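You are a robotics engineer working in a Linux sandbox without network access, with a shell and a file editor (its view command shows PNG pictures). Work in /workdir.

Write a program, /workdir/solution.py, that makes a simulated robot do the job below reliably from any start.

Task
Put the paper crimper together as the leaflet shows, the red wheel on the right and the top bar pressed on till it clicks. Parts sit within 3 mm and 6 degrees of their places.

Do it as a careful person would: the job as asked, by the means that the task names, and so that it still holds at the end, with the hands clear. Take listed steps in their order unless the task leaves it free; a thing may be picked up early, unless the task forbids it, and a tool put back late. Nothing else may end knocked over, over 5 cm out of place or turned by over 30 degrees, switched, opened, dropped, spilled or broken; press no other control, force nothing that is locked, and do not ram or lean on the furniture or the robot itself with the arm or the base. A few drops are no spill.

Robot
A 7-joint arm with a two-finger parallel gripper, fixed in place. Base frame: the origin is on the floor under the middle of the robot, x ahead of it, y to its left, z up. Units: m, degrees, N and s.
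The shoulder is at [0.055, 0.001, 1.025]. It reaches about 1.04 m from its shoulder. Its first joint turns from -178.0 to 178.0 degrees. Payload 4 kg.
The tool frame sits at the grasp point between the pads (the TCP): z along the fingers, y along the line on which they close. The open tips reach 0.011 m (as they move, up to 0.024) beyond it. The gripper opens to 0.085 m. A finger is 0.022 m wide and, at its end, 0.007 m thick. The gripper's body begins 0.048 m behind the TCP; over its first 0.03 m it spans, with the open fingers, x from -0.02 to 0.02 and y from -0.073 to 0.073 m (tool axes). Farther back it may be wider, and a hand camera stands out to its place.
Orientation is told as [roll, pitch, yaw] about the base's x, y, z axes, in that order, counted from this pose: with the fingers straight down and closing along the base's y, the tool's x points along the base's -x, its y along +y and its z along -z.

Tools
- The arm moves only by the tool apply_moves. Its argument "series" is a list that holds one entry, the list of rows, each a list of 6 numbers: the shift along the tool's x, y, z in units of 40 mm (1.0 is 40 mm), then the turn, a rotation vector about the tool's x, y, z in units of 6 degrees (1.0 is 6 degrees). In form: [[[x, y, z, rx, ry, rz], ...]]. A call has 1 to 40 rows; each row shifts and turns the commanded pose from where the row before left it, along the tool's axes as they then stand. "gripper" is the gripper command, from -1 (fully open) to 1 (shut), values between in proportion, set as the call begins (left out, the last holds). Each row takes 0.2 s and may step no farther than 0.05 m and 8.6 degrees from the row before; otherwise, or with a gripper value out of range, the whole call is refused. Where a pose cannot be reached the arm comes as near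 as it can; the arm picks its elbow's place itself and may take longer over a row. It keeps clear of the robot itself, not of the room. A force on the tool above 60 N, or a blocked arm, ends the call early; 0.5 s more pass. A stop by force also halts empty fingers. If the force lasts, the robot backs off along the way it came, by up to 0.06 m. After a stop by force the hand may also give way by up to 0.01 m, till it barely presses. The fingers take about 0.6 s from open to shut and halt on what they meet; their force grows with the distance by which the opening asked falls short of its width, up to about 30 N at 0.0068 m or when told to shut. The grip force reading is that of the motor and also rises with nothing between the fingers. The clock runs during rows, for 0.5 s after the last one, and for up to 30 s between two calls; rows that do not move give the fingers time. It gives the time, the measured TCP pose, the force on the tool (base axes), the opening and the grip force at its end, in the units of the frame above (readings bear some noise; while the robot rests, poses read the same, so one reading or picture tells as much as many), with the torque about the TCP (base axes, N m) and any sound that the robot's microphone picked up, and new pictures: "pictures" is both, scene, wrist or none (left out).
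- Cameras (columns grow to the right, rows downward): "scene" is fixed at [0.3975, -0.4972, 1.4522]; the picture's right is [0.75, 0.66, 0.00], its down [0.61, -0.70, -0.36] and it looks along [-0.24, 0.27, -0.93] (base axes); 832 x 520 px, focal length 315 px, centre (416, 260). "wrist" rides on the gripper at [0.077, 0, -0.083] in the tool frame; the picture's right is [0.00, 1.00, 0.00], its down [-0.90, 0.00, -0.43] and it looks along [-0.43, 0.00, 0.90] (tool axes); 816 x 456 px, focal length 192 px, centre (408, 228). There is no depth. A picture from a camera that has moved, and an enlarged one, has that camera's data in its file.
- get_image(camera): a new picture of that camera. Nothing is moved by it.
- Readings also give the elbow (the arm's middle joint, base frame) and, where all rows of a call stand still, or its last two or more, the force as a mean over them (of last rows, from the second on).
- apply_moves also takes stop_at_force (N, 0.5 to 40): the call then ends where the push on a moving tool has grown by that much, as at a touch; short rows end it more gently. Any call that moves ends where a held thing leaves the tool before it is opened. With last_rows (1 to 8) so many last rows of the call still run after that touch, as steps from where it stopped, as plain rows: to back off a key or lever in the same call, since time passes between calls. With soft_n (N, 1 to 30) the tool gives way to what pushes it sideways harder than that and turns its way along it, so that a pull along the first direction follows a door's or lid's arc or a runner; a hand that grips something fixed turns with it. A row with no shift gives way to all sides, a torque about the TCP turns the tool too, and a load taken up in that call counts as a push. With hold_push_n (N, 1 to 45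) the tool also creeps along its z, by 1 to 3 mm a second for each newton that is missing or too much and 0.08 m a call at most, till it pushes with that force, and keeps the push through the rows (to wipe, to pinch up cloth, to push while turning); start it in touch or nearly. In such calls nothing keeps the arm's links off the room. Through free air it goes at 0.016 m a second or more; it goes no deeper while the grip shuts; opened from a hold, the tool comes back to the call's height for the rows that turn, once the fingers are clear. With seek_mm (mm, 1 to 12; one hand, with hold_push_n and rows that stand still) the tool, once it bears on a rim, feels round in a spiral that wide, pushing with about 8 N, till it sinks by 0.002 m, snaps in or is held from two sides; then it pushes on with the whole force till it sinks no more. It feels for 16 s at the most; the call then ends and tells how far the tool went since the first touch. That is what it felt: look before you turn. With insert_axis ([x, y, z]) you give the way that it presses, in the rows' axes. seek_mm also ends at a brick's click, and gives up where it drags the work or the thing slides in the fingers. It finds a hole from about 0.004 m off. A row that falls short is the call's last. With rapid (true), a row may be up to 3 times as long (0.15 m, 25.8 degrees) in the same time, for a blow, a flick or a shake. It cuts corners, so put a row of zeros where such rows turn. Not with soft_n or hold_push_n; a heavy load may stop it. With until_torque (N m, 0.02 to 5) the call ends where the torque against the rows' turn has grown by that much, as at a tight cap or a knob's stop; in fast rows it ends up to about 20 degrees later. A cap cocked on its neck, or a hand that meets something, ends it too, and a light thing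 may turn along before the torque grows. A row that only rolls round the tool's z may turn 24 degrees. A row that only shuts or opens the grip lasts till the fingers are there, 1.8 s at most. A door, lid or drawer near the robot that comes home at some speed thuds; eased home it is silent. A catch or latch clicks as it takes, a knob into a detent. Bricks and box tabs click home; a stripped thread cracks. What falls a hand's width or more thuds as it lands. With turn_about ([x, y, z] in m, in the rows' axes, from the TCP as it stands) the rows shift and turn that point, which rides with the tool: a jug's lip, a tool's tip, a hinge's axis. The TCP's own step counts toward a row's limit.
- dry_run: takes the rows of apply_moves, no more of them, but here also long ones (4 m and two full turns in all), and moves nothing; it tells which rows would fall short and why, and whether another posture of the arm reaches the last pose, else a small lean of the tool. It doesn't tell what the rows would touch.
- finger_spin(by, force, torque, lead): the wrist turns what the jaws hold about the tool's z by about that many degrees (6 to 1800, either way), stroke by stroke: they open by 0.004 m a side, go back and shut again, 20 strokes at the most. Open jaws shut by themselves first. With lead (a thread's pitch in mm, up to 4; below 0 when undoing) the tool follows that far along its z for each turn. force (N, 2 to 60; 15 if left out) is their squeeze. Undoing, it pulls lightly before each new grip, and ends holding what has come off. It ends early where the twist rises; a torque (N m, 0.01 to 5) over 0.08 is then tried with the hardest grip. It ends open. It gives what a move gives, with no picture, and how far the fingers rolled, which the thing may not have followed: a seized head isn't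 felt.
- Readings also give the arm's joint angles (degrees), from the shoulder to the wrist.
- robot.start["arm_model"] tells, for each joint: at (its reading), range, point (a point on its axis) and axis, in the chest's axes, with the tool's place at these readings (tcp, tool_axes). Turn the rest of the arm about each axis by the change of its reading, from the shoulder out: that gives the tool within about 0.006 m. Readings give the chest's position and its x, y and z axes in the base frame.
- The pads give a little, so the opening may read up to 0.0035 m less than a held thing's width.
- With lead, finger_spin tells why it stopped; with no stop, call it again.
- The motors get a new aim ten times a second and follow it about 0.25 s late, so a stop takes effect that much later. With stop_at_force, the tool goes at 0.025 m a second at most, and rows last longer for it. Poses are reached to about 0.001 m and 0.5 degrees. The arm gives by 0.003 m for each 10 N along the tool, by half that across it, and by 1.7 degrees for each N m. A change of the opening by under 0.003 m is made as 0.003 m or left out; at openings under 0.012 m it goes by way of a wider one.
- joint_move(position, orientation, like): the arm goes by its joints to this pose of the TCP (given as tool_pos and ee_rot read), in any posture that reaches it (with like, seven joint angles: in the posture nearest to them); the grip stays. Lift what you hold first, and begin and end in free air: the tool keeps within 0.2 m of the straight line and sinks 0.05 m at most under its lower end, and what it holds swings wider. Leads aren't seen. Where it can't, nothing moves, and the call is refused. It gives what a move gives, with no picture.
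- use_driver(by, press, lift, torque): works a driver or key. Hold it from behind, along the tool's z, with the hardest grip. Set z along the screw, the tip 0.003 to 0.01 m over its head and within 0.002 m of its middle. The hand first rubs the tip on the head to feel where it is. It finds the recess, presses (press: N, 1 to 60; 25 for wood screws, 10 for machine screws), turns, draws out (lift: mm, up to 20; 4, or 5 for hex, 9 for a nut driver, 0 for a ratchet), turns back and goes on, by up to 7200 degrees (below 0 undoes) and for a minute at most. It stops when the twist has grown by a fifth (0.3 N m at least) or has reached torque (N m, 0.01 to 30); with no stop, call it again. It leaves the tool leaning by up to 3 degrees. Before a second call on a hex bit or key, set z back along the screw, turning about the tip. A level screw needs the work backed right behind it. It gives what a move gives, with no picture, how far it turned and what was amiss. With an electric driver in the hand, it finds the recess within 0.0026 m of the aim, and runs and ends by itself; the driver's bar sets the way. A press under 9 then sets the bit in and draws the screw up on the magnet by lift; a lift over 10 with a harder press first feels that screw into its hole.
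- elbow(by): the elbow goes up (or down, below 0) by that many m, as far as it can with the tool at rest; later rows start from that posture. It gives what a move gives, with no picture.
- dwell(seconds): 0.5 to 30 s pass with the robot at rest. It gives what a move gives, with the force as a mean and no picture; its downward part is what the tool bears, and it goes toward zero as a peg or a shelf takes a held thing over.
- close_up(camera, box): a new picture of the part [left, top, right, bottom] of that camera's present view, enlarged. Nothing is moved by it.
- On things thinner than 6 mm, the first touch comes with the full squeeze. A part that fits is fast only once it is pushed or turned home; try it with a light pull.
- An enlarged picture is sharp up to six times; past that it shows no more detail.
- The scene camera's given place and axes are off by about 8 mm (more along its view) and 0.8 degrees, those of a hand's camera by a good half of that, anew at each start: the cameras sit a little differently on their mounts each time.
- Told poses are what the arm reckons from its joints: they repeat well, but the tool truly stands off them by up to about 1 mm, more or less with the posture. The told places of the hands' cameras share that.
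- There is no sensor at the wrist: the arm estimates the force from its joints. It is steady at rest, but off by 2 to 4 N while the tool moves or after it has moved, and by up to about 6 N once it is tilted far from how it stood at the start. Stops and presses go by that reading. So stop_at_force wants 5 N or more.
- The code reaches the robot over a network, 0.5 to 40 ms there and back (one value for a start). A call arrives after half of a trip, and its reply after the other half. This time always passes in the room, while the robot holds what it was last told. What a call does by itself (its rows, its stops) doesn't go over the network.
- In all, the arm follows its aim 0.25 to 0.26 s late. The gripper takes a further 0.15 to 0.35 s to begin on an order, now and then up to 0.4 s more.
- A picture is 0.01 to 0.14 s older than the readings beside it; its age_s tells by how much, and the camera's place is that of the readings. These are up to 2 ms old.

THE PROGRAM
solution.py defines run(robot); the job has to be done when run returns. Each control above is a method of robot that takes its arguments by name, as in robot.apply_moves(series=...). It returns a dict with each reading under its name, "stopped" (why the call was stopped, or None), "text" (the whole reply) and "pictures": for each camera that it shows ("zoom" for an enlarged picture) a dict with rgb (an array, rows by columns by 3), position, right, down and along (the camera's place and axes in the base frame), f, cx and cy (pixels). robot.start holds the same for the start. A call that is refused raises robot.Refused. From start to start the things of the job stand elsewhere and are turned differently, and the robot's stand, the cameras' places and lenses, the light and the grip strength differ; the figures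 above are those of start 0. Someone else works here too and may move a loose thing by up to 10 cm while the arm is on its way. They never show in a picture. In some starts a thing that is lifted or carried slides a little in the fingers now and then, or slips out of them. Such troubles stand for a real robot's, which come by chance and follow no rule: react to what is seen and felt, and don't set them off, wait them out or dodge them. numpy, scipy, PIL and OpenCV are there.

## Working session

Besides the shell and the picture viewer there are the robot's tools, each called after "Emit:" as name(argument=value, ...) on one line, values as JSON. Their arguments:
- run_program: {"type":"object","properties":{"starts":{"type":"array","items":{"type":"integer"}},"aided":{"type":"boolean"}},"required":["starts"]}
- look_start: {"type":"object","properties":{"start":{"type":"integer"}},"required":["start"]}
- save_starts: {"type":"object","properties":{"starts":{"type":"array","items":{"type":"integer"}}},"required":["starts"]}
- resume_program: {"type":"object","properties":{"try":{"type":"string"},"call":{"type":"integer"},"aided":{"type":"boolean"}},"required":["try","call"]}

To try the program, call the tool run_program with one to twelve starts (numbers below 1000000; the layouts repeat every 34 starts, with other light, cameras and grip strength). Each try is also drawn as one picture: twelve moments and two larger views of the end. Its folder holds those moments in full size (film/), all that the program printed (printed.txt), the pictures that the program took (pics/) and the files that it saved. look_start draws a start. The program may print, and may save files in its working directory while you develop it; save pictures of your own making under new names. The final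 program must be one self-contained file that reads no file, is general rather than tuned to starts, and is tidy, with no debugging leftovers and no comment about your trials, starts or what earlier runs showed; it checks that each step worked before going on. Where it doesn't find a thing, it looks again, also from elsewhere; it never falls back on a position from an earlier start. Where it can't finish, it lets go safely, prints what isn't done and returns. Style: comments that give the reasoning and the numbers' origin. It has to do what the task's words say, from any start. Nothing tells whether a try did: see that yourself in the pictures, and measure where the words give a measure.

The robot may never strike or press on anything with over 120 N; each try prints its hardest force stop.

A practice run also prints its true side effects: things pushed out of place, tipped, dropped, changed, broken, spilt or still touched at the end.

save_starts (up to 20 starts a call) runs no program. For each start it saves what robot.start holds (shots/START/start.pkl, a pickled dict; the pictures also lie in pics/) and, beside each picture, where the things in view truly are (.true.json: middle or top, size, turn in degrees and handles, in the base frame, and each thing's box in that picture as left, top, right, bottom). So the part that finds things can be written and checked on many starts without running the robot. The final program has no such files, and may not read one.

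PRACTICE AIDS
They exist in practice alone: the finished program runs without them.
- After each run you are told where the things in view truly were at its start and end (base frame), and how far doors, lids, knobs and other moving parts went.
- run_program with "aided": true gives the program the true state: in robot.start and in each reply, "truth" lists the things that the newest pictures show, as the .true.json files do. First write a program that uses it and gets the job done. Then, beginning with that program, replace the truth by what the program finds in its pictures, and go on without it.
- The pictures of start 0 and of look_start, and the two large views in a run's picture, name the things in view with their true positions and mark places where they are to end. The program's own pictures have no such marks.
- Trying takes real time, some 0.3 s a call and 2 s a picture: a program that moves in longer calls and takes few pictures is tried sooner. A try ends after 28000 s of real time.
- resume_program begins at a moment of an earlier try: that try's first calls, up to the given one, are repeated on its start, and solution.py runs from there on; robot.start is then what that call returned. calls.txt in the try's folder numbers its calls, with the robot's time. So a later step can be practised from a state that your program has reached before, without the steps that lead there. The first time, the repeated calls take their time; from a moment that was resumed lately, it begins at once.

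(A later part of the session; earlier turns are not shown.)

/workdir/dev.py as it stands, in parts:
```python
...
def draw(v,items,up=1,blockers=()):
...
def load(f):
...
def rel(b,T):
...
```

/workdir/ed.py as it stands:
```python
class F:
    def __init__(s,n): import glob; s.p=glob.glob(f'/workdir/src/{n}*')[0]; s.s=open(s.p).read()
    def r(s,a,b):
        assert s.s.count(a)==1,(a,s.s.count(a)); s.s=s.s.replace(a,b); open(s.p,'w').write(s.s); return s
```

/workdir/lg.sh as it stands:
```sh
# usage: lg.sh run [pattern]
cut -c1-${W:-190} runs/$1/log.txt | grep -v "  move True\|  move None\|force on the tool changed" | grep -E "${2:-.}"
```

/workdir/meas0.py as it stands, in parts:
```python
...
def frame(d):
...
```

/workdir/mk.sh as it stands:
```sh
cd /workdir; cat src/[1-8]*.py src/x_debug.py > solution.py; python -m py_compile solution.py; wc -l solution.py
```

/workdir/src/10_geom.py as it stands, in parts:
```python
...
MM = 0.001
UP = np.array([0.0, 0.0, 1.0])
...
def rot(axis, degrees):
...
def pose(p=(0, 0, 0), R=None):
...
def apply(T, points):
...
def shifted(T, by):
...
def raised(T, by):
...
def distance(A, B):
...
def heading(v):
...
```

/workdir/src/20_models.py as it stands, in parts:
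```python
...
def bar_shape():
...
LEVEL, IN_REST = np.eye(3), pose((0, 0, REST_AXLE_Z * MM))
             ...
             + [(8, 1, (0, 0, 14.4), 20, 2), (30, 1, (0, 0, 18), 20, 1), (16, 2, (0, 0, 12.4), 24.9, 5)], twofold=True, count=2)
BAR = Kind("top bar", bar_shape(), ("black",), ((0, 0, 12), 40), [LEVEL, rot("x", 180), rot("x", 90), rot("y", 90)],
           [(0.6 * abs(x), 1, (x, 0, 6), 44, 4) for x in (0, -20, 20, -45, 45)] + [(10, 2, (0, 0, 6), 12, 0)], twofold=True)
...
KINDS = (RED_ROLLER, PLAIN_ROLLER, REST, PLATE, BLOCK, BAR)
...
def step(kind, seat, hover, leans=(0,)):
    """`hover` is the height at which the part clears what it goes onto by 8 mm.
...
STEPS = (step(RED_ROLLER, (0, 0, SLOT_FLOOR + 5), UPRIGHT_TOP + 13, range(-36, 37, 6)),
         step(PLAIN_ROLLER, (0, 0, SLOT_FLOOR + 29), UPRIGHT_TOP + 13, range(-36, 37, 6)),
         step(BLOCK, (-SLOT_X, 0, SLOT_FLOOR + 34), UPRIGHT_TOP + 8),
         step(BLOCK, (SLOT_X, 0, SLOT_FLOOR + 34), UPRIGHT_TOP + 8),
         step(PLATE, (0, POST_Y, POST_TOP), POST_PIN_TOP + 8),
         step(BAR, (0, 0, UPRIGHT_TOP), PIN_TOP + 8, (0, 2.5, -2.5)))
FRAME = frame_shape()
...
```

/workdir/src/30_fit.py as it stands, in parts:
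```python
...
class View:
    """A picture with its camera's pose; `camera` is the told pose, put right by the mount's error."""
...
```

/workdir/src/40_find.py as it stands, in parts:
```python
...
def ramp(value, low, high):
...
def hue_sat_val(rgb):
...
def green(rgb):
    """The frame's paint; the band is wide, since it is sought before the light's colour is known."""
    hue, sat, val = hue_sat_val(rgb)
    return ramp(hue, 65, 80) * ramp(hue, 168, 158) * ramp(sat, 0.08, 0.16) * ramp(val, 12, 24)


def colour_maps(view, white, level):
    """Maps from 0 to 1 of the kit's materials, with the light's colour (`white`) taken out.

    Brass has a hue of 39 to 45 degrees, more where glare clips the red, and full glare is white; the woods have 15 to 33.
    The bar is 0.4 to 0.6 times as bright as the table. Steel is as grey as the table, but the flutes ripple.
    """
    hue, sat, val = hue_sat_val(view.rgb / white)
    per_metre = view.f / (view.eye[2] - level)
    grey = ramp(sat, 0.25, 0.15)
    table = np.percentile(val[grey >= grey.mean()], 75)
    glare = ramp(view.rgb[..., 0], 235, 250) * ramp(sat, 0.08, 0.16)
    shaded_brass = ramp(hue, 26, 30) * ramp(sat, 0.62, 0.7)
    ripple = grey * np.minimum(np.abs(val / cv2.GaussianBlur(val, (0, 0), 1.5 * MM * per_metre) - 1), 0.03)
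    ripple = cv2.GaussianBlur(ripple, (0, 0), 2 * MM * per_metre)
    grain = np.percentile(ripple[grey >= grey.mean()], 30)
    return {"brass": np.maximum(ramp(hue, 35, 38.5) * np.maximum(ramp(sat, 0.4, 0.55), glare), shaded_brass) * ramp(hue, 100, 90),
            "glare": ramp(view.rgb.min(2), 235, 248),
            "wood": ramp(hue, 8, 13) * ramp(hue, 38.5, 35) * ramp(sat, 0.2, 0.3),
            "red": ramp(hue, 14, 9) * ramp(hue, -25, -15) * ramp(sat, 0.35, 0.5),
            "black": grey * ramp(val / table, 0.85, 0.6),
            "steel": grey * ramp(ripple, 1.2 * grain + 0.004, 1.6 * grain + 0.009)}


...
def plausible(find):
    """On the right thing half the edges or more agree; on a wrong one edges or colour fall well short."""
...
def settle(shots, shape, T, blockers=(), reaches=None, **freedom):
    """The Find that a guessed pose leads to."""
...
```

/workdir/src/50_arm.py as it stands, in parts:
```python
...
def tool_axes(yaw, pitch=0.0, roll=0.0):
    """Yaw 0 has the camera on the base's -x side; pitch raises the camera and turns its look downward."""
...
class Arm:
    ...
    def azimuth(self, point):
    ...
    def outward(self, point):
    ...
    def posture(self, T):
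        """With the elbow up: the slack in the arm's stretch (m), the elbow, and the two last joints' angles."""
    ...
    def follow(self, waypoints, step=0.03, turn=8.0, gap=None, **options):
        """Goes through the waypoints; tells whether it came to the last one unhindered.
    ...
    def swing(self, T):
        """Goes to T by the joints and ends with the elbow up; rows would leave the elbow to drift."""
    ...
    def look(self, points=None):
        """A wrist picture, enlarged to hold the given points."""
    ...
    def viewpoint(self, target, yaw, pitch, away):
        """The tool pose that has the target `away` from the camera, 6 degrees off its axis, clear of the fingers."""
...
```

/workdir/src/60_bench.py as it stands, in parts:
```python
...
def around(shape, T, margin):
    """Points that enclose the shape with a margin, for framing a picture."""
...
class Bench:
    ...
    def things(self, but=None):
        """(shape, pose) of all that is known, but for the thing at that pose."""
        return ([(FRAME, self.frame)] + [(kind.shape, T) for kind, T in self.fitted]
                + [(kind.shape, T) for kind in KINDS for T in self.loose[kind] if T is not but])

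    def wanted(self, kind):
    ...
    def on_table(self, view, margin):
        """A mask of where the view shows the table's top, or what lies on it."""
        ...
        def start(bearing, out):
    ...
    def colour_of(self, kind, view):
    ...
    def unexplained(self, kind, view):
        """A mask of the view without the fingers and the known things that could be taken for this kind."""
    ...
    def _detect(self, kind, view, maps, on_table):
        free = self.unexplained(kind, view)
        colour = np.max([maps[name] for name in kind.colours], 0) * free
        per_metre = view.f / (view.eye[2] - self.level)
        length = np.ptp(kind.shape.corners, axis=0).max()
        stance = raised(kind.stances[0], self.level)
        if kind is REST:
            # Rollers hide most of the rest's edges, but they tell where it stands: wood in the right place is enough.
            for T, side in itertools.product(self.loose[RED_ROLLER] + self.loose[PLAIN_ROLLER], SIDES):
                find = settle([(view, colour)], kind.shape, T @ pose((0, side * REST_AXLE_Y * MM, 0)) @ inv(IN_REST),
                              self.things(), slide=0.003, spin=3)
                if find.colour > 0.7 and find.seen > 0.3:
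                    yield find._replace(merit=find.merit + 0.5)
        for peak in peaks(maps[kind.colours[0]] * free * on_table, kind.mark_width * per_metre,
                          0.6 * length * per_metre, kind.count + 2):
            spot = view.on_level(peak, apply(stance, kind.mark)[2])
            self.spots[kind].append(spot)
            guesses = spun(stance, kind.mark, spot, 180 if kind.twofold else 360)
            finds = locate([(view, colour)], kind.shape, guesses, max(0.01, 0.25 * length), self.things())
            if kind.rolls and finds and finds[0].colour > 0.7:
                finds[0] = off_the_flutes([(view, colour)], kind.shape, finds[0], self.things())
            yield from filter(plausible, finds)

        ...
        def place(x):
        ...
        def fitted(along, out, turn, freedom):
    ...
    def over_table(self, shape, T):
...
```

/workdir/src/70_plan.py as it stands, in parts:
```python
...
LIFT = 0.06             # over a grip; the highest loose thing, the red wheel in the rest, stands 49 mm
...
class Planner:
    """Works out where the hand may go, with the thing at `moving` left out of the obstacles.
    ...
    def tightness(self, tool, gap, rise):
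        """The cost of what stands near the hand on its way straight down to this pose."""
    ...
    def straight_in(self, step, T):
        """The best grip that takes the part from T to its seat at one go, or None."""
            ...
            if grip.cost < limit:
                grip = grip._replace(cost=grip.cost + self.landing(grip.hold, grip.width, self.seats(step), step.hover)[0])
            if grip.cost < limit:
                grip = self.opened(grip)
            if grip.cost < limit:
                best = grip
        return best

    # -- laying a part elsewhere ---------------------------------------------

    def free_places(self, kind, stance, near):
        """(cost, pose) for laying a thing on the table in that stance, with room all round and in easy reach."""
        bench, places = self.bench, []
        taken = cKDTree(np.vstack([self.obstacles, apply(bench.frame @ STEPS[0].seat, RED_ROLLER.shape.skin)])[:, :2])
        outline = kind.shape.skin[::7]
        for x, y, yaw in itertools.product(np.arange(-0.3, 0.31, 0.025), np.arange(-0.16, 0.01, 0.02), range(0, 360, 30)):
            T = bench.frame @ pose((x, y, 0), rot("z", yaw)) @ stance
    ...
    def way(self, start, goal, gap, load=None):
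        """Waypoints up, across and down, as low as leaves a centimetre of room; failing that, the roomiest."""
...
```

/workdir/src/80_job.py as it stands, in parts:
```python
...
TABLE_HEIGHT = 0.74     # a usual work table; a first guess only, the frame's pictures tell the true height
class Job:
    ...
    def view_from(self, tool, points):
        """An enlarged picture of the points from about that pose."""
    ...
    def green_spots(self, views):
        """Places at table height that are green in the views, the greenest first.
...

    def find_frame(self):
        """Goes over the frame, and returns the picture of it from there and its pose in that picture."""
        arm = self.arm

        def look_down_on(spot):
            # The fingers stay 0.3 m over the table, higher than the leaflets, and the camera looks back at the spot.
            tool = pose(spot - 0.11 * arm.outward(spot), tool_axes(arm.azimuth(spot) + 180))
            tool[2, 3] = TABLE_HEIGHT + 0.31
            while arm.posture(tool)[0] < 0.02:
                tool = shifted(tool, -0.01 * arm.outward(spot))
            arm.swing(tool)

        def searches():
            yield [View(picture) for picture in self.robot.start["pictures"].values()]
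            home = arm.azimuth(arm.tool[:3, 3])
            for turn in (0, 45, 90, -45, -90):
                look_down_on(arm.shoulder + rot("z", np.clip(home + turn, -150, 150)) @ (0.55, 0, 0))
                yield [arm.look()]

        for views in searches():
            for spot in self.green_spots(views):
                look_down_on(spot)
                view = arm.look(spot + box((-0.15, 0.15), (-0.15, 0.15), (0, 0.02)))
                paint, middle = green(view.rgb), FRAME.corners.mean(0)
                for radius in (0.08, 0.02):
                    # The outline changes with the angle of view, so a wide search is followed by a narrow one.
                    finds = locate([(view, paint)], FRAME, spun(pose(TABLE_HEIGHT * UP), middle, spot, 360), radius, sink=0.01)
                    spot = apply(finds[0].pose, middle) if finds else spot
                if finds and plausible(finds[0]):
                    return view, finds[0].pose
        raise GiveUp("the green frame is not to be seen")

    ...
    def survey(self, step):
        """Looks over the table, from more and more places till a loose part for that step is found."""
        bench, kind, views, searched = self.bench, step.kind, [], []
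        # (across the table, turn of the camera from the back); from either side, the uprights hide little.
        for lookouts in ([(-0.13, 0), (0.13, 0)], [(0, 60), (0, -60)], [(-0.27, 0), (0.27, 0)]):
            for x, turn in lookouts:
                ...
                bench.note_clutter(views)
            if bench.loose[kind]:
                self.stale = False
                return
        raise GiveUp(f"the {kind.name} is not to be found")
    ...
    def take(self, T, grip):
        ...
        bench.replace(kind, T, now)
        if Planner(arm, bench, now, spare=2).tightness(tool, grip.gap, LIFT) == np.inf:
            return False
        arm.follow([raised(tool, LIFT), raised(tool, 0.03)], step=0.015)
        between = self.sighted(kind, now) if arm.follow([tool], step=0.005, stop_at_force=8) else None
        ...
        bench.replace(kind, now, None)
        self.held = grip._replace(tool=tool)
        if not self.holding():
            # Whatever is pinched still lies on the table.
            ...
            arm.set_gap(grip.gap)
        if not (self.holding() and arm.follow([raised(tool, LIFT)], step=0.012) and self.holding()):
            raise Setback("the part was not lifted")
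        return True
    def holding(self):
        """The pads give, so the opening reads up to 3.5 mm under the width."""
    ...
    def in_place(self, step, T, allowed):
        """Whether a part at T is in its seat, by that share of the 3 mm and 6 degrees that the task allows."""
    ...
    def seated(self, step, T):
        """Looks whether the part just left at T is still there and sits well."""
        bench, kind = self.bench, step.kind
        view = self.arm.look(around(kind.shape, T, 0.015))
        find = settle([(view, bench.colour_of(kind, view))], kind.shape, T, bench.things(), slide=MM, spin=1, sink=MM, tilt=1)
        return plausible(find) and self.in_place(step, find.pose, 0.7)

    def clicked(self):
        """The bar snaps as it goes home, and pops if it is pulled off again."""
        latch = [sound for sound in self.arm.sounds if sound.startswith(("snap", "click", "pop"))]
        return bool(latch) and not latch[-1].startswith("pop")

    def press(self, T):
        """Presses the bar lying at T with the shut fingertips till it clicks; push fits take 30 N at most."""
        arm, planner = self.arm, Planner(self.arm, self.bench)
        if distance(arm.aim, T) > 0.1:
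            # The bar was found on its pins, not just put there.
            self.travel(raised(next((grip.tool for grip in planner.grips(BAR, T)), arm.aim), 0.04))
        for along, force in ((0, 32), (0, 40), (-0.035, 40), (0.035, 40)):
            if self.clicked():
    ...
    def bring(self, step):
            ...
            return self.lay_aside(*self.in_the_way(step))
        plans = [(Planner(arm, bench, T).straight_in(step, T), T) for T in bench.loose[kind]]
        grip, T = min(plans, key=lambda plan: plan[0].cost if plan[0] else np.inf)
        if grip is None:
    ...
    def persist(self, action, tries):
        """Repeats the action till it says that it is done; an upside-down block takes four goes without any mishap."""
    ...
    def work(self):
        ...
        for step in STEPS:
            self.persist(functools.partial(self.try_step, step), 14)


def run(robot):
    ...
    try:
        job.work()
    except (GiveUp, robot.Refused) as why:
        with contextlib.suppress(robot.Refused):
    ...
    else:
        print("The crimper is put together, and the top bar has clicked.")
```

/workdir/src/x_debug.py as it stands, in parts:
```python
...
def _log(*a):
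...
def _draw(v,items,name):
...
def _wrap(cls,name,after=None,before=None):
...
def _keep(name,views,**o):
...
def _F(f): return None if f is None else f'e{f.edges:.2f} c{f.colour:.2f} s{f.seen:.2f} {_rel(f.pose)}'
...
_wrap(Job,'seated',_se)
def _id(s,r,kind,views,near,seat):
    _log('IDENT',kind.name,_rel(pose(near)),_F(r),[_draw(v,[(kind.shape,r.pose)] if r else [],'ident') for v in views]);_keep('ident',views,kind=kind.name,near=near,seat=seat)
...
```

View /workdir/v/a.png

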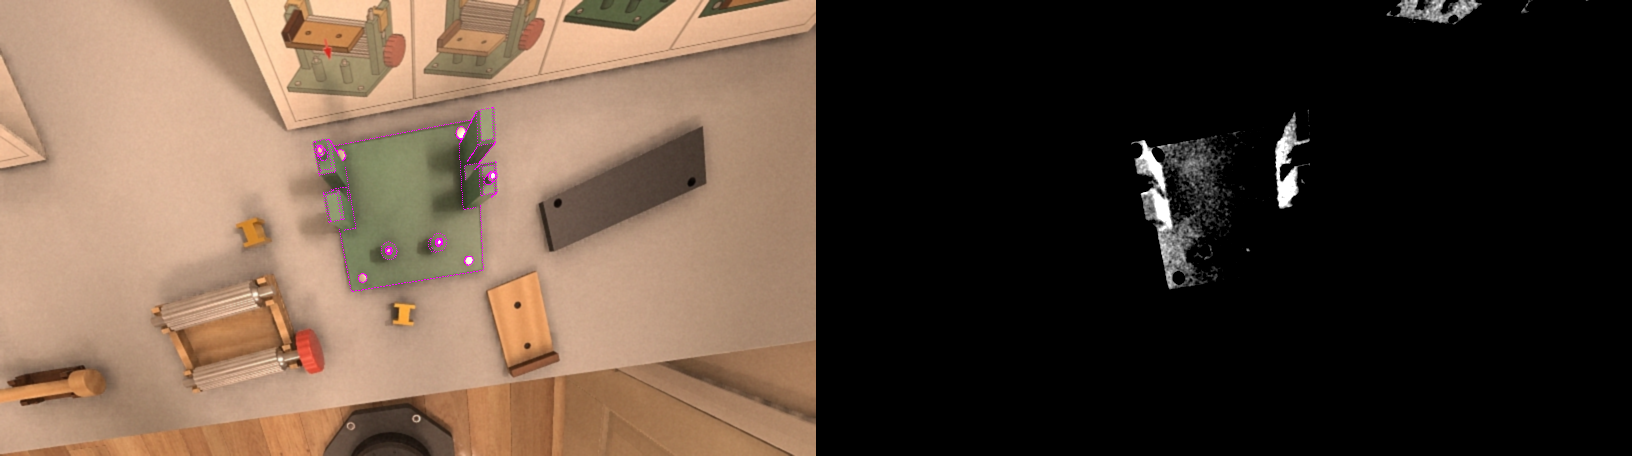

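```bash
cd /workdir; W=175 sh lg.sh 019_start33 | sed -n 2,48p | grep -v "refind .* e0"
```

```text
[29s c15] stock red-w[-243.8 -95.3 26.8|-0.0 0.0 14.6] plain[-259.9 -32.2 26.6|0.0 -0.0 -165.1] rolle[-252.1 -63.8 -0.4|0.0 -0.0 -165.5] feed [84.3 -137.7 -0.6|-0.0 0.0 26.1] 
[29s c15] TAKE red-wheeled roller [-243.8 -95.3 26.8|-0.0 0.0 14.6] cost 5 pitch 0 w 0.024 gap 0.04
[58s c21] hold e0.53 c0.95 s0.78 [-0.0 -1.0 113.8|-0.0 -0.2 0.2] nom e0.53 max e0.54 slid [-0.2 -0.4  0.7] [ 0.1 -0.   0.2] d05
[64s c25] hold e0.61 c0.93 s0.78 [0.4 -0.3 102.0|0.0 -0.0 0.2] nom e0.61 max e0.61 slid [-0.2  0.1  0. ] [0.1 0.2 0. ] d06
[74s c25] PUT [0.5 0.1 34.4|-0.0 -0.0 -0.0] short -0.4
[77s c25] seated True e0.70 c0.86 s0.54 [0.2 0.4 34.9|-0.0 0.7 0.2] d07
[77s c26] TAKE plain roller [-259.9 -32.2 26.6|0.0 -0.0 -165.1] cost 13 pitch 0 w 0.024 gap 0.04
[91s c31] hold e0.63 c0.98 s0.86 [0.3 0.0 113.8|-0.3 -0.2 -179.7] nom e0.63 max e0.63 slid [-0.3  0.4  0.8] [-0.2 -0.1  0. ] d10
[96s c35] hold e0.67 c0.97 s0.86 [-0.1 0.5 101.4|-0.3 -0.3 -179.7] nom e0.67 max e0.67 slid [ 0.1 -0.2  0.2] [-0.1 -0.1  0. ] d11
[104s c35] PUT [0.3 0.2 58.5|0.0 0.0 180.0] short 0.2
[107s c35] seated True e0.82 c0.99 s0.83 [0.5 0.0 58.2|0.1 -0.1 179.9] d12
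[107s c36] TAKE bearing block [-126.5 -59.5 0.1|0.0 -0.0 -155.0] cost 16 pitch 0 w 0.0187 gap 0.035
[119s c40] hold e0.78 c0.95 s0.96 [-55.6 -0.1 109.0|-0.2 -0.2 -179.7] nom e0.78 max e0.81 slid [-0.   0.   0.6] [-0.4 -0.3  0.1] d15
[124s c40] hold e0.82 c0.96 s0.95 [-55.5 0.2 96.1|-0.1 0.1 -179.9] nom e0.82 max e0.82 slid [-0.  -0.2  0. ] [-0.2 -0.   0.3] d16
[128s c40] PUT [-55.8 0.1 63.3|0.0 -0.0 -180.0] short -0.1
[131s c40] seated True e0.93 c0.89 s0.74 [-55.9 0.3 63.4|-0.5 0.1 179.8] d17
[131s c40] TAKE bearing block [-61.0 -101.0 -0.2|0.0 -0.0 -167.7] cost 23 pitch 0 w 0.0187 gap 0.035
[143s c44] hold e0.72 c0.97 s1.00 [56.2 0.7 108.4|-0.9 -0.2 -179.6] nom e0.72 max e0.74 slid [-0.  -0.5  0.4] [-0.8 -0.2  0.3] d20
[148s c44] hold e0.84 c0.95 s0.90 [55.9 -0.0 96.3|-0.1 -0.0 180.0] nom e0.84 max e0.84 slid [-0.5 -0.5  0.2] [-0.2  0.2  0. ] d21
[152s c44] PUT [56.1 -0.3 63.8|-0.0 -0.0 180.0] short -0.2
[155s c44] seated True e0.97 c0.89 s0.71 [55.7 0.2 63.5|-0.5 -0.1 179.9] d22
[155s c45] TAKE feed plate [84.3 -137.7 -0.6|-0.0 0.0 26.1] cost 26 pitch 0 w 0.0085 gap 0.025
[167s c45] hold e0.88 c0.96 s0.87 [0.3 -48.1 65.8|0.1 -0.1 0.1] nom e0.88 max e0.88 slid [ 0.5 -0.3  0.5] [-0.3 -0.2  0. ] d25
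[168s c45] hold e0.88 c0.97 s0.92 [-0.0 -47.9 53.4|0.1 -0.1 0.1] nom e0.88 max e0.88 slid [-0.3 -0.2  0. ] [ 0.1  0.  -0. ] d26
[171s c45] PUT [-0.1 -48.1 38.2|0.0 0.0 -0.0] short 5.4
[174s c45] FEEL [-41.3 -47.8 70.8|0.3 -0.0 -90.2] stopped in row 2: it sank and bears again, or is held from two sides; the commanded pose is now the measured one
[177s c46] seated True e0.92 c0.95 s0.98 [0.8 -48.4 37.2|0.0 0.1 -0.3] d27
[183s c50] stock rolle[-251.8 -65.0 -0.1|0.0 -0.0 -165.6] top b[188.0 -1.6 -0.2|0.0 -0.0 172.8] ['d28', 'd29'] [210.2 64.2 0.0|0.0 0.0 -0.8] {-90: 200, 0: 445}
[183s c50] TAKE top bar [188.0 -1.6 -0.2|0.0 -0.0 172.8] cost 5 pitch 0 w 0.044 gap 0.06
[193s c50] refind top bar None d30
[193s c50] SETBACK the part is gone
[203s c54] stock rolle[-251.9 -65.2 -0.1|0.0 -0.0 -165.5] top b[186.1 -1.6 -0.2|0.0 0.0 172.7] ['d31', 'd32'] [210.3 70.2 -0.0|0.0 0.0 -0.8] {-90: 200, 0: 448}
[203s c54] TAKE top bar [186.1 -1.6 -0.2|0.0 0.0 172.7] cost 6 pitch 0 w 0.044 gap 0.06
[216s c55] refind top bar None d34
[218s c55] SETBACK the fingers did not come down round the part
[227s c59] stock rolle[-251.7 -65.2 -0.0|0.0 -0.0 -165.5] top b[186.6 -1.4 -0.2|0.0 0.0 172.8] ['d35', 'd36'] [210.2 64.2 0.0|0.0 0.0 -0.8] {-90: 200, 0: 446}
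```

View /workdir/runs/019_start33/film.png

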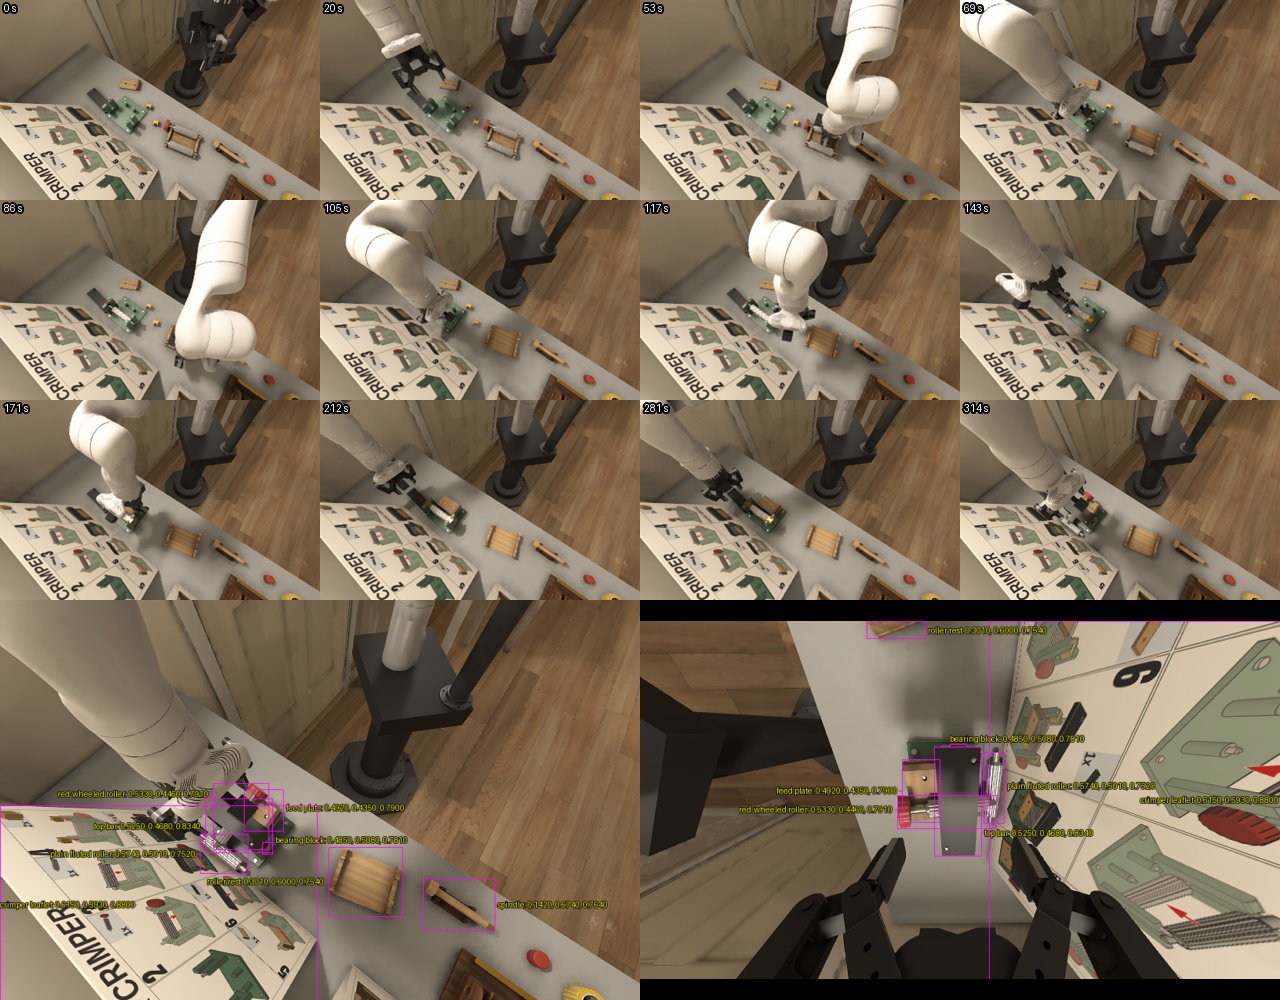

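```bash
cd /workdir; cut -c1-215 runs/019_start33/log.txt | awk -F'[[s]' '$2>=252'; ls runs/019_start33/d{4,5}*
```

```text
[281s c96]   move True [141.0 3.6 84.6|-0.2 -0.0 172.8] gap 60.5 F [0.0, 1.4, 1.0] j [ 38  63  16  44 -15  75 -79]   
[281s c96] refind top bar e0.87 c0.85 s0.92 [141.0 3.7 0.4|-0.3 0.4 172.7] d40
[282s c96]   move True [141.5 3.8 54.7|-0.2 -0.0 172.8] gap 60.5 F [-0.3, -0.1, 1.0] j [ 38  65  16  45 -15  72 -79]   
[285s c96]   move True [141.3 3.1 24.5|-0.2 -0.0 172.8] gap 60.5 F [0.7, 0.4, 1.1] j [ 38  66  16  47 -15  68 -78]   
[285s c96] refind top bar e0.73 c0.60 s0.94 [141.2 3.6 0.3|-0.3 0.4 172.8] d41
[287s c96]   move None [141.5 3.4 24.9|-0.2 -0.0 172.8] gap 43.9 F [0.7, 0.5, 1.0] j [ 38  66  16  47 -15  68 -78]   
[288s c96]   move True [141.4 3.7 84.3|-0.3 0.2 172.8] gap 43.9 F [1.4, 0.7, -2.7] j [ 38  63  16  44 -14  75 -79]   
[295s c96]   move True [-0.2 0.2 145.1|0.2 -0.4 -0.3] gap 43.9 F [1.4, -1.2, 0.2] j [ 40  57 -16  45  14  79  83]   
[295s c96] hold e0.90 c0.94 s0.96 [0.9 0.1 120.4|0.4 -0.4 -0.3] nom e0.90 max e0.90 slid [ 0.9 -0.2 -0.6] [ 0.2 -0.5  0. ] d42
[296s c97]   move True [0.2 0.9 133.7|-0.1 0.0 0.1] gap 43.9 F [0.7, 0.1, 0.7] j [ 40  58 -17  45  14  78  84]   
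[296s c97] hold e0.92 c0.93 s0.96 [1.1 0.4 109.0|0.2 0.0 0.2] nom e0.92 max e0.92 slid [ 0.  -0.2 -0. ] [0.1 0.  0. ] d43
[297s c97]   move True [-0.4 0.7 130.7|-0.0 0.0 0.2] gap 43.9 F [-0.3, -0.4, -0.4] j [ 40  58 -16  46  14  78  84]   
[300s c97]   move False [-0.4 1.1 114.6|-0.3 -0.3 -0.0] gap 43.9 F [-0.4, 1.0, 1.0] j [ 40  60 -16  46  15  76  83] stopped in row 8: the force on the tool changed by as much a  
[300s c97] PUT [0.2 0.3 88.4|0.0 -0.0 0.0] short 1.5
[301s c97]   move None [-0.4 1.1 114.5|-0.3 -0.3 -0.0] gap 52.0 F [-0.3, 1.3, 0.1] j [ 40  60 -16  46  15  76  83]   
[302s c97]   move True [-0.3 1.1 154.7|-0.3 -0.3 -0.0] gap 52.0 F [1.2, 0.4, -1.2] j [ 40  58 -17  42  14  81  84]   
[302s c97] seated True e0.69 c0.94 s1.00 [-0.0 0.5 89.6|-0.0 -0.8 0.0] d44
[304s c97]   move True [0.5 0.0 140.2|-0.3 -0.3 -0.0] gap 0.0 F [0.6, 0.0, 2.4] j [ 40  58 -16  44  14  79  84]   
[305s c97]   move None [0.4 0.1 140.3|-0.3 -0.3 -0.0] gap 0.0 F [0.6, 0.0, 2.3] j [ 40  58 -16  44  14  79  84]   
[311s c97]   move False [0.6 -0.2 125.5|-0.4 -0.2 -0.0] gap 0.0 F [-0.9, -1.7, 4.5] j [ 40  59 -17  46  15  77  83] stopped in row 27: the force on the tool changed by as much  snap 
[312s c97]   move True [0.1 0.7 144.1|-0.3 -0.3 -0.0] gap 0.0 F [0.4, -0.2, -1.5] j [ 40  58 -17  44  15  80  84]   
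[314s c97]   move True [-0.5 0.7 168.5|-0.1 -0.2 -0.1] gap 85.1 F [-0.2, 0.4, -0.6] j [ 40  57 -17  41  14  83  84]   
[314s c97] END ['snap']
runs/019_start33/d40_refind.jpg
runs/019_start33/d41_refind.jpg
runs/019_start33/d42_hold.jpg
runs/019_start33/d43_hold.jpg
runs/019_start33/d44_seated.jpgls: cannot access 'runs/019_start33/d5*': No such file or directory
```

```bash
cd /workdir; ls runs/019_start33/pics | tail -4; ls runs/019_start33/film; python tile.py v/a.png 2 0.9 runs/019_start33/d{30,34,43,44}*.jpg; tail -22 runs/019_start33/calls.txt | tr '\n' ';'
```

```text
165_zoom.json
165_zoom.png
170_zoom.json
170_zoom.png
00_0s.png
01_20s.png
02_53s.png
03_69s.png
04_86s.png
05_105s.png
06_117s.png
07_143s.png
08_171s.png
09_212s.png
10_281s.png
11_314s.png
124 244.7 s close_up;125 281.0 s apply_moves;126 281.0 s close_up;127 282.5 s apply_moves;128 284.6 s apply_moves;129 284.7 s close_up;130 286.7 s apply_moves;131 288.4 s apply_moves;132 294.8 s apply_moves;133 294.8 s close_up;134 296.2 s apply_moves;135 296.2 s close_up;136 297.4 s apply_moves;137 299.5 s apply_moves;138 300.9 s apply_moves;139 302.4 s apply_moves;140 302.4 s close_up;141 304.2 s apply_moves;142 304.9 s apply_moves;143 310.9 s apply_moves;144 312.2 s apply_moves;145 313.5 s apply_moves;
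```

View /workdir/v/a.png

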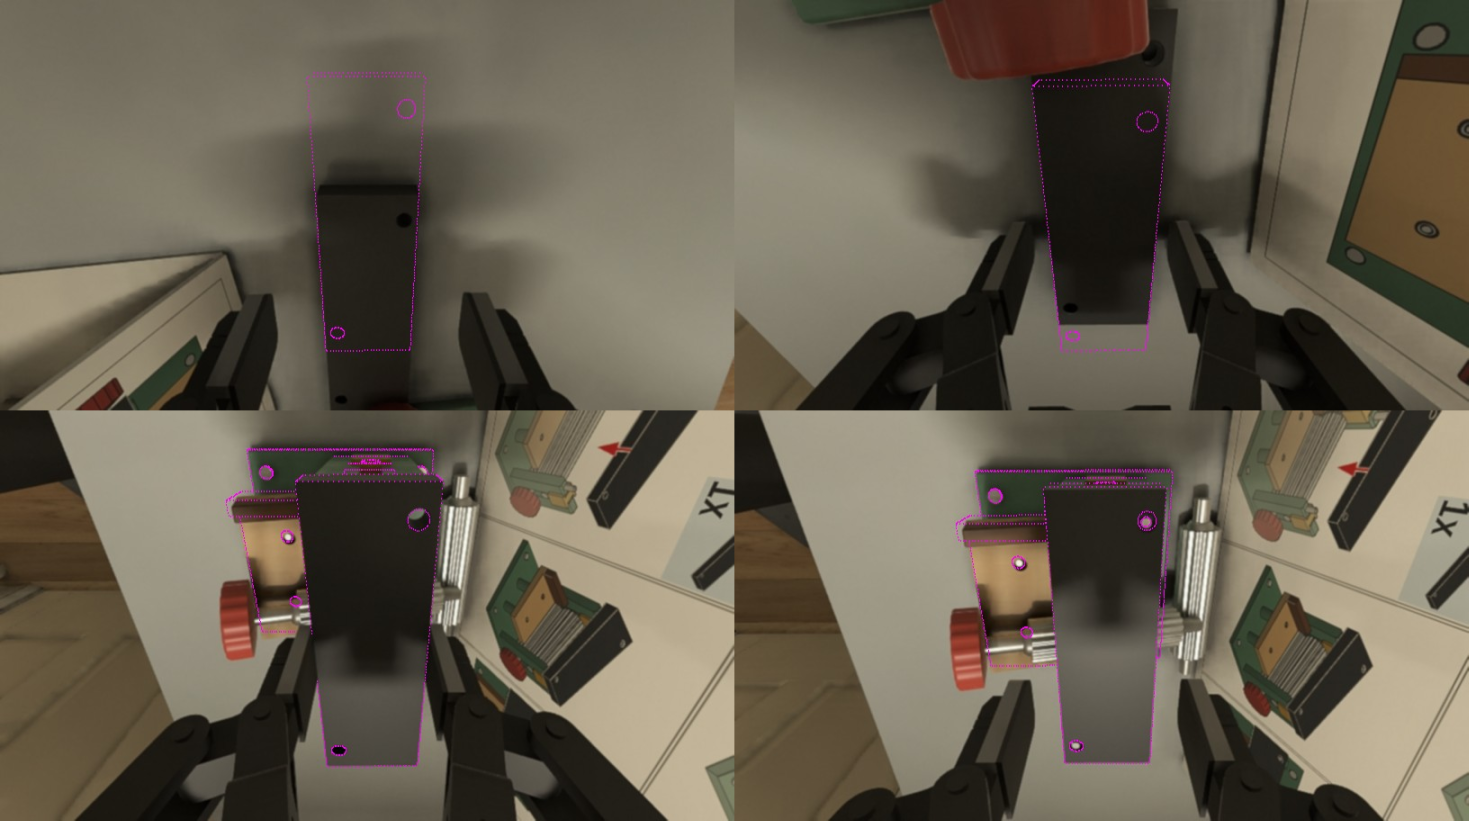

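```bash
cd /workdir; cat > t21.py <<'E'
exec(open('dev.py').read())
d=load(sys.argv[1]);b=d['bench'];kind=[k for k in KINDS if k.name.startswith(sys.argv[2])][0];b.loose[kind]=[]
ol=locate;ims=[]
def locate(shots,*a,**k):
    r=ol(shots,*a,**k);print([(np.round(f[1:4],2).tolist(),rel(b,f.pose)) for f in r[:2]]);return r
for v in d['v']:
    m=colour_maps(v,b.white,b.level);ot=b.on_table(v,0);print('view');F=list(b._detect(kind,v,m,ot))
    ims+=[draw(v,[(kind.shape,f.pose) for f in F]),cv2.cvtColor((m[kind.colours[0]]*b.unexplained(kind,v)*(0.4+0.6*ot)*255).astype(np.uint8),cv2.COLOR_GRAY2BGR)]
cv2.imwrite('v/a.png',cv2.resize(np.vstack([np.hstack(ims[i:i+2]) for i in range(0,len(ims),2)]),None,fx=.8,fy=.8))
E
OMP_NUM_THREADS=1 python t21.py runs/019_start33/k29_stock.pkl top;  OMP_NUM_THREADS=1 python t21.py runs/019_start33/k02_stock.pkl top
```

```text
view
[([0.4, 0.98, 0.35], '[188.0 -1.6 -0.2|0.0 -0.0 172.8]'), ([0.33, 0.98, 0.25], '[155.3 2.4 -0.0|0.0 -0.0 179.0]')]
[([0.39, 0.82, 0.49], '[-41.1 -3.8 0.1|0.0 -0.0 175.4]'), ([0.23, 0.57, 0.81], '[-63.5 -32.3 -0.0|0.0 0.0 129.4]')]
[([0.14, 0.78, 1.0], '[-418.3 -170.0 0.0|0.0 -0.0 178.1]')]
view
[([0.16, 0.96, 0.68], '[415.7 118.6 -0.0|0.0 0.0 89.9]'), ([0.12, 0.8, 0.78], '[369.7 126.9 0.0|0.0 -0.0 179.5]')]
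[([0.24, 0.92, 1.0], '[415.5 -126.8 -0.0|0.0 0.0 90.0]'), ([0.23, 0.86, 1.0], '[369.6 -172.6 0.0|0.0 -0.0 179.7]')]
[([0.15, 0.95, 1.0], '[415.7 64.0 -0.0|0.0 0.0 90.0]')]
view
[([0.39, 1.0, 0.26], '[127.9 4.3 0.1|0.0 -0.0 176.5]'), ([0.21, 0.95, 0.29], '[157.1 -2.4 0.0|0.0 -0.0 161.2]')]
[([0.25, 0.71, 1.0], '[-417.1 -171.5 0.0|0.0 -0.0 -179.9]')]
[([0.3, 0.2, 0.98], '[-47.4 -7.6 -0.0|0.0 0.0 91.1]'), ([0.14, 0.33, 0.94], '[-55.1 20.9 0.0|-0.0 0.0 58.3]')]
view
[([0.17, 0.95, 0.69], '[414.9 115.5 0.0|0.0 0.0 89.9]'), ([0.14, 0.77, 1.0], '[368.9 122.9 -0.0|0.0 -0.0 179.4]')]
[([0.16, 0.93, 1.0], '[414.9 52.8 -0.0|0.0 0.0 90.1]')]
[([0.2, 0.83, 1.0], '[375.1 -172.8 0.0|0.0 -0.0 179.5]'), ([0.13, 0.87, 1.0], '[417.6 -131.8 0.0|0.0 0.0 93.2]')]
```

View /workdir/v/a.png

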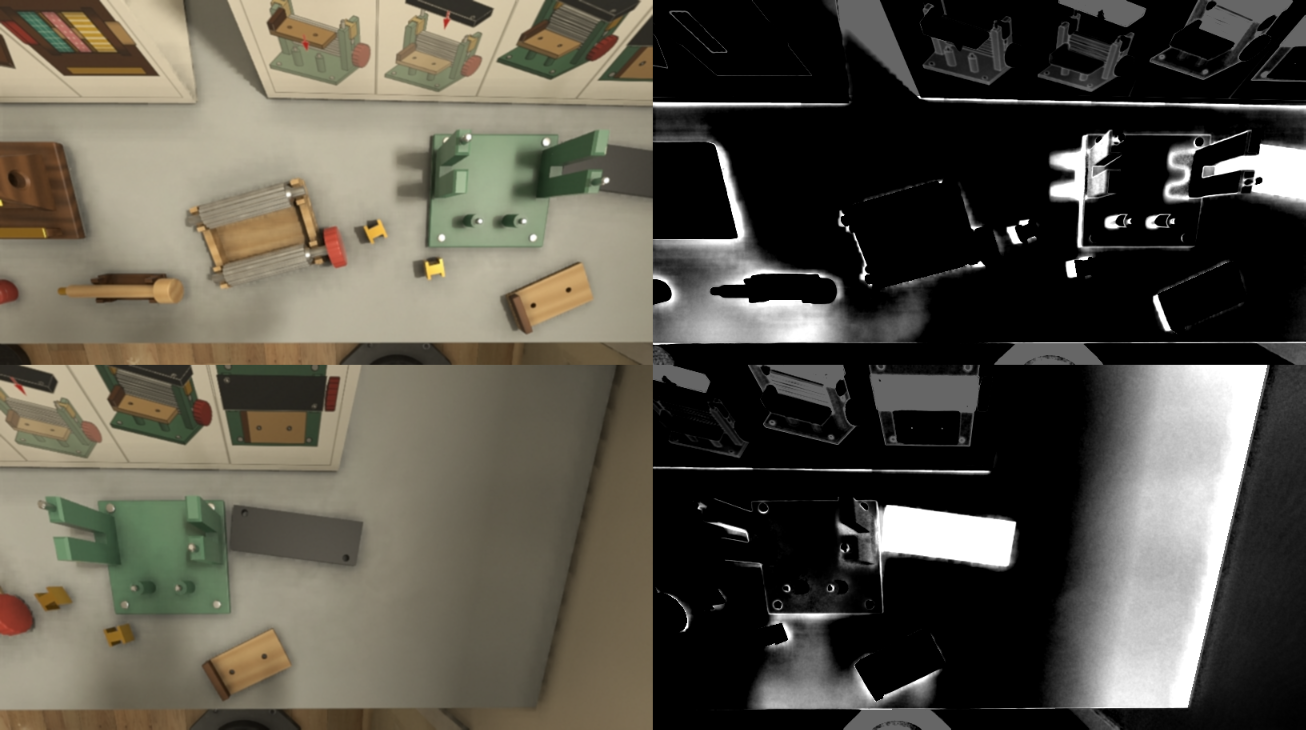

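```bash
cd /workdir; python - <<'E'
from ed import F
F('40').r('''    """The frame's paint; the band is wide, since it is sought before the light's colour is known."""
    hue, sat, val = hue_sat_val(rgb)
    return ramp(hue, 65, 80) * ramp(hue, 168, 158) * ramp(sat, 0.08, 0.16) * ramp(val, 12, 24)
''','''    """The frame's paint. It is sought before the table is known, so the palest part of the picture stands for white."""
    _, sat, val = hue_sat_val(rgb)
    lit = (val > np.median(val) / 2) & (val < 245)
    white = np.median((rgb / np.maximum(val, 1)[..., None])[lit & (sat <= np.percentile(sat[lit], 40))], 0)
    hue, sat, val = hue_sat_val(rgb / white)
    return ramp(hue, 75, 90) * ramp(hue, 175, 165) * ramp(sat, 0.08, 0.16) * ramp(val, 12, 24)
''').r('''            "black": grey * ramp(val / table, 0.85, 0.6),
''','''            "black": grey * ramp(val / table, 0.85, 0.6),
            "narrow black": grey * ramp(val / np.clip(ndimage.grey_closing(val, int(0.07 * per_metre)), 1, table), 0.85, 0.6),
''').r('''    The bar is 0.4 to 0.6 times as bright as the table. Steel''','''    The bar is 0.4 to 0.6 times as bright as the table, and narrower than the shade of a wall.
    Steel''')
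F('20').r('bar_shape(), ("black",), ((0, 0, 12), 40), [LEVEL,','bar_shape(), ("narrow black", "black"), ((0, 0, 12), 40),\n           [LEVEL,')
F('60').r("kind.count + 2):","kind.count + 3):")
F('70').r('''    # -- laying a part elsewhere ------''','''    def draw_out(self, grip):
        """The level shift that brings a gripped part out from under what it would catch on as it rises."""
        T, rising = grip.tool @ grip.hold, np.arange(0.003, LIFT, 0.004)

        def room(by, heights):
            return min(self.bench.room(self.obstacles, grip.kind.shape, shifted(T, by + h * UP), 0.004) for h in heights)

        at_rest, best = room(0, [MM]), (room(0, rising), np.zeros(3))
        for bearing in range(0, 360, 30) if best[0] < at_rest - MM else ():
            for length in np.arange(0.005, 0.061, 0.005):
                by = length * rot("z", bearing)[:, 0]
                if room(by, [MM]) < min(at_rest, 0.002) - MM or self.room(shifted(grip.tool, by), grip.width) < MM:
                    break
                best = max(best, (room(by, rising) - 0.03 * length, by), key=lambda pair: pair[0])
        return best[1]

    # -- laying a part elsewhere ------''')
f=F('80')
f.r('''        if Planner(arm, bench, now, spare=2).tightness(tool, grip.gap, LIFT) == np.inf:
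            return False
''','''        planner = Planner(arm, bench, now, spare=2)
        if planner.tightness(tool, grip.gap, LIFT) == np.inf:
            return False
        free = shifted(tool, planner.draw_out(grip._replace(tool=tool)))
''').r('''        self.held = grip._replace(tool=tool)
''','''        self.held = grip._replace(tool=free)
''').r('''        if not (self.holding() and arm.follow([raised(tool, LIFT)], step=0.012) and self.holding()):
''','''        elif distance(free, tool) > MM:
            arm.follow([free], step=0.005, stop_at_force=10)
        if not (self.holding() and arm.follow([raised(arm.aim, LIFT)], step=0.012) and self.holding()):
''')
f.r('''            if bench.loose[kind]:
                self.stale = False
''','''            # A part that has been overlooked could get shut in by the others, so that is worth two more views.
            complete = all(len(bench.loose[other]) == bench.wanted(other) for other in KINDS if other not in self.fallen)
            if bench.loose[kind] and (complete or len(views) > 2):
                self.stale = False
''')
f.r('''        plans = [(Planner(arm, bench, T).straight_in(step, T), T) for T in bench.loose[kind]]
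''','''        # A block that has fallen onto the frame goes first: it may lie in the other one's way.
        aloft = [T for T in bench.loose[kind] if bench.over_table(kind.shape, T) > 0.02]
        plans = [(Planner(arm, bench, T).straight_in(step, T), T) for T in aloft or bench.loose[kind]]
''')
a=f.s.index('    def find_frame(self):');b=f.s.index('                view = arm.look(spot + box')
f.r(f.s[a:b],'''    def find_frame(self):
        """Goes over the frame, and returns the picture of it from there and its pose in that picture."""
        arm, home = self.arm, self.arm.aim
        views = [View(picture) for picture in self.robot.start["pictures"].values()]

        def feel_toward(tool):
            """Nothing is known of the walls yet: goes slowly, and stops at a touch."""
            return arm.follow([tool], step=0.005, turn=4, stop_at_force=12)

        def spots():
            yield from self.green_spots(views)
            for twist in (-120, 0, 120):
                feel_toward(pose(home[:3, 3], tool_axes(arm.azimuth(home[:3, 3]) + 180 + twist)))
                views.append(arm.look())
            yield from self.green_spots(views)

        for count, spot in enumerate(spots()):
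            # The fingers stay 0.3 m over the table, higher than the leaflets, and the camera looks back at the spot.
            tool = pose(spot - 0.11 * arm.outward(spot), tool_axes(arm.azimuth(spot) + 180))
            tool[2, 3] = TABLE_HEIGHT + 0.31
            while arm.posture(tool)[0] < 0.02:
                tool = shifted(tool, -0.01 * arm.outward(spot))
            # The greenest spot is all but sure to be the frame, with free air above it.
            if count == 0 or feel_toward(tool):
                arm.swing(tool)
''')
f.r('''        return plausible(find) and self.in_place(step, find.pose, 0.7)
''','''        return plausible(find) and self.in_place(step, find.pose, 0.7)

    def astray(self):
        """Looks at the finished crimper from the front and the sides; returns the steps whose part is not seen in place."""
        arm, bench = self.arm, self.bench
        target, doubts = apply(bench.frame, (0, -0.02, 0.05)), list(zip(STEPS, bench.fitted))
        for turn in (-130, -50, -90):
            tool = arm.viewpoint(target, heading(bench.frame[:3, 0]) + turn + 180, -20, 0.2)
            view = self.view_from(tool, around(FRAME, bench.frame, 0.025))
            doubts = [(step, fitted) for step, fitted in doubts if not self.sits(step, fitted[1], view, 1.0)]
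            if not doubts:
                break
        return [step for step, _ in doubts]
''')
f.r('''        bench, kind = self.bench, step.kind
        view = self.arm.look(around(kind.shape, T, 0.015))
        find = settle([(view, bench.colour_of(kind, view))], kind.shape, T, bench.things(), slide=MM, spin=1, sink=MM, tilt=1)
        return plausible(find) and self.in_place(step, find.pose, 0.7)
''','''        return self.sits(step, T, self.arm.look(around(step.kind.shape, T, 0.015)), 0.7)

    def sits(self, step, T, view, allowed):
        bench, kind = self.bench, step.kind
        find = settle([(view, bench.colour_of(kind, view))], kind.shape, T, bench.things(but=T),
                      slide=MM, spin=1, sink=MM, tilt=1)
        return plausible(find) and self.in_place(step, find.pose, allowed)
''')
f.r('''            self.persist(functools.partial(self.try_step, step), 14)
''','''            self.persist(functools.partial(self.try_step, step), 14)
        return self.astray()
''').r('''        job.work()
    except (GiveUp, robot.Refused) as why:''','''        astray = job.work()
    except (GiveUp, Setback, robot.Refused) as why:''').r('''        print("The crimper is put together, and the top bar has clicked.")''','''        if astray:
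            print(f"The top bar has clicked, but not seen in place: {', '.join(step.kind.name for step in astray)}.")
        else:
            print("The crimper is put together, and the top bar has clicked.")''')
F('60').r('''        return ([(FRAME, self.frame)] + [(kind.shape, T) for kind, T in self.fitted]
                + [(kind.shape, T) for kind in KINDS for T in self.loose[kind] if T is not but])''','''        parts = self.fitted + [(kind, T) for kind in KINDS for T in self.loose[kind]]
        return [(FRAME, self.frame)] + [(kind.shape, T) for kind, T in parts if T is not but]''')
F('x_debug').r("def _id(","""_wrap(Job,'sits',lambda s,r,step,T,v,al:al==1 and (_log('INSPECT',step.kind.name,r,_F(_S['finds'][-1]),_draw(v,s.bench.things(),'inspect')),_keep('inspect',[v])))
_wrap(Planner,'draw_out',lambda s,r,g:np.any(r) and (_log('DRAW',r*1000),_S['sum'].append('draw')))
def _id(""")
E
export OMP_NUM_THREADS=1; sh mk.sh; python t21.py runs/019_start33/k02_stock.pkl top | cut -c1-150; python t20.py runs/019_* runs/018_* runs/016_* | sed 's/array//g' | awk '{print $1,$2,$3,$4}' | tr '\n' ';'
cat > t22.py <<'E'
exec(open('dev.py').read())
import types
def pic(f):
    d=json.load(open(f+'.json'));d['rgb']=cv2.imread(f+'.png')[:,:,::-1];return d
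for run in sys.argv[1:]:
    s=int(run.split('start')[1]);st=pickle.load(open(f'shots/{s%34}/start.pkl','rb'));j=Job(types.SimpleNamespace(start=st))
    k=sorted(glob.glob(run+'/k*stock*'));fr=pickle.load(open(k[0],'rb'))['frame'] if k else pose((.595,.397,.74),rot('z',-45))
    sp=j.green_spots([View(pic(run+'/pics/000_scene')),View(pic(run+'/pics/000_wrist'))])
    print(s,[int(np.hypot(*(p-apply(fr,(0,-.019,0)))[:2])*1000) for p in sp],end='; ')
E
echo; python t22.py runs/019_* runs/018_* runs/016_*
```

```text
2112 solution.py
view
[([0.4, 1.0, 0.24], '[130.7 3.6 0.0|0.0 -0.0 177.0]'), ([0.19, 0.97, 0.29], '[155.9 -0.2 0.0|0.0 -0.0 163.9]')]
[([0.31, 0.21, 0.97], '[-47.4 -10.1 -0.0|0.0 0.0 91.1]'), ([0.12, 0.33, 0.94], '[-55.2 19.4 -0.1|-0.0 0.0 57.2]')]
[([0.18, 0.93, 0.58], '[96.6 1.9 0.0|0.0 -0.0 -178.4]'), ([0.21, 0.95, 0.31], '[135.9 4.4 0.0|0.0 -0.0 166.7]')]
[([0.13, 0.75, 1.0], '[-421.8 -165.7 0.0|0.0 -0.0 174.4]')]
view
[([0.71, 0.99, 1.0], '[140.6 3.2 0.2|0.0 -0.0 172.8]')]
[([0.71, 0.99, 1.0], '[140.6 3.2 0.2|0.0 -0.0 172.8]')]
12 (([0.28, 0.88, 1.;20 (([0.5 , 0.93,;22 (([0.7 , 0.91,;24 (([0.63, 0.89, 1.;26 (([0.65, 0.95, 1.;27 (([0.66, 0.92, 1.;29 (([0.62, 0.91, 1.;30 (([0.42, 0.92, 1.;31 (([0.69, 0.91, 1.;32 (([0.54, 0.95, 1.;33 (([0.71, 0.94, 1.;7 (([0.48, 0.94, 1.;10 (([0.64, 0.93, 1.;12 (([0.44, 0.9 ,;14 (([0.65, 0.93, 1.;15 (([0.75, 0.92, 1.;16 (([0.34, 0.9 ,;17 (([0.46, 0.93, 1.;18 (([0.69, 0.93, 1.;19 (([0.65, 0.93, 1.;20 (([0.52, 0.93, 1.;21 (([0.67, 0.92, 1.;28 (([0.64, 0.93, 1.;9 (([0.63, 0.87, 1.;1 (([0.72, 0.93, 1.;11 (([0.54, 0.93, 1.;13 (([0.56, 0.94, 1.;16 (([0.34, 0.89, 1.;23 (([0.52, 0.94, 1.;25 (([0.61, 0.9 ,;28 (([0.67, 0.93, 1.;3 (([0.68, 0.94, 1.;5 (([0.62, 0.93, 1.;6 (([0.56, 0.93, 1.;8 (([0.6, 0.9, 1.;9 (([0.58, 0.88, 1.;
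12 [24, 102, 117]; 20 [21, 104]; 22 [7, 120, 122]; 24 [16, 222, 128]; 26 [5, 122]; 27 [20, 134, 107]; 29 [10]; 30 [14, 130]; 31 [7, 119, 263]; 32 [0, 125, 178]; 33 [14, 139, 271]; 7 [16, 133]; 10 [8, 118, 120]; 12 [24, 102, 117]; 14 [9, 119]; 15 [19, 139, 145]; 16 [6, 118, 122]; 17 [6, 125]; 18 [20, 144, 225]; 19 [7, 118]; 20 [21, 104]; 21 [13, 124, 218]; 28 [5, 130, 254]; 9 [22, 117]; 1 [4, 129, 189]; 11 [9, 240, 134]; 13 [17, 142, 136]; 16 [116, 93, 35]; 23 [12, 137, 127]; 25 [10, 132, 293]; 28 [5, 130, 254]; 3 [15, 124, 364]; 5 [21, 149, 105]; 6 [12, 137, 292]; 8 [13, 117, 131]; 9 [22, 117]; 
```

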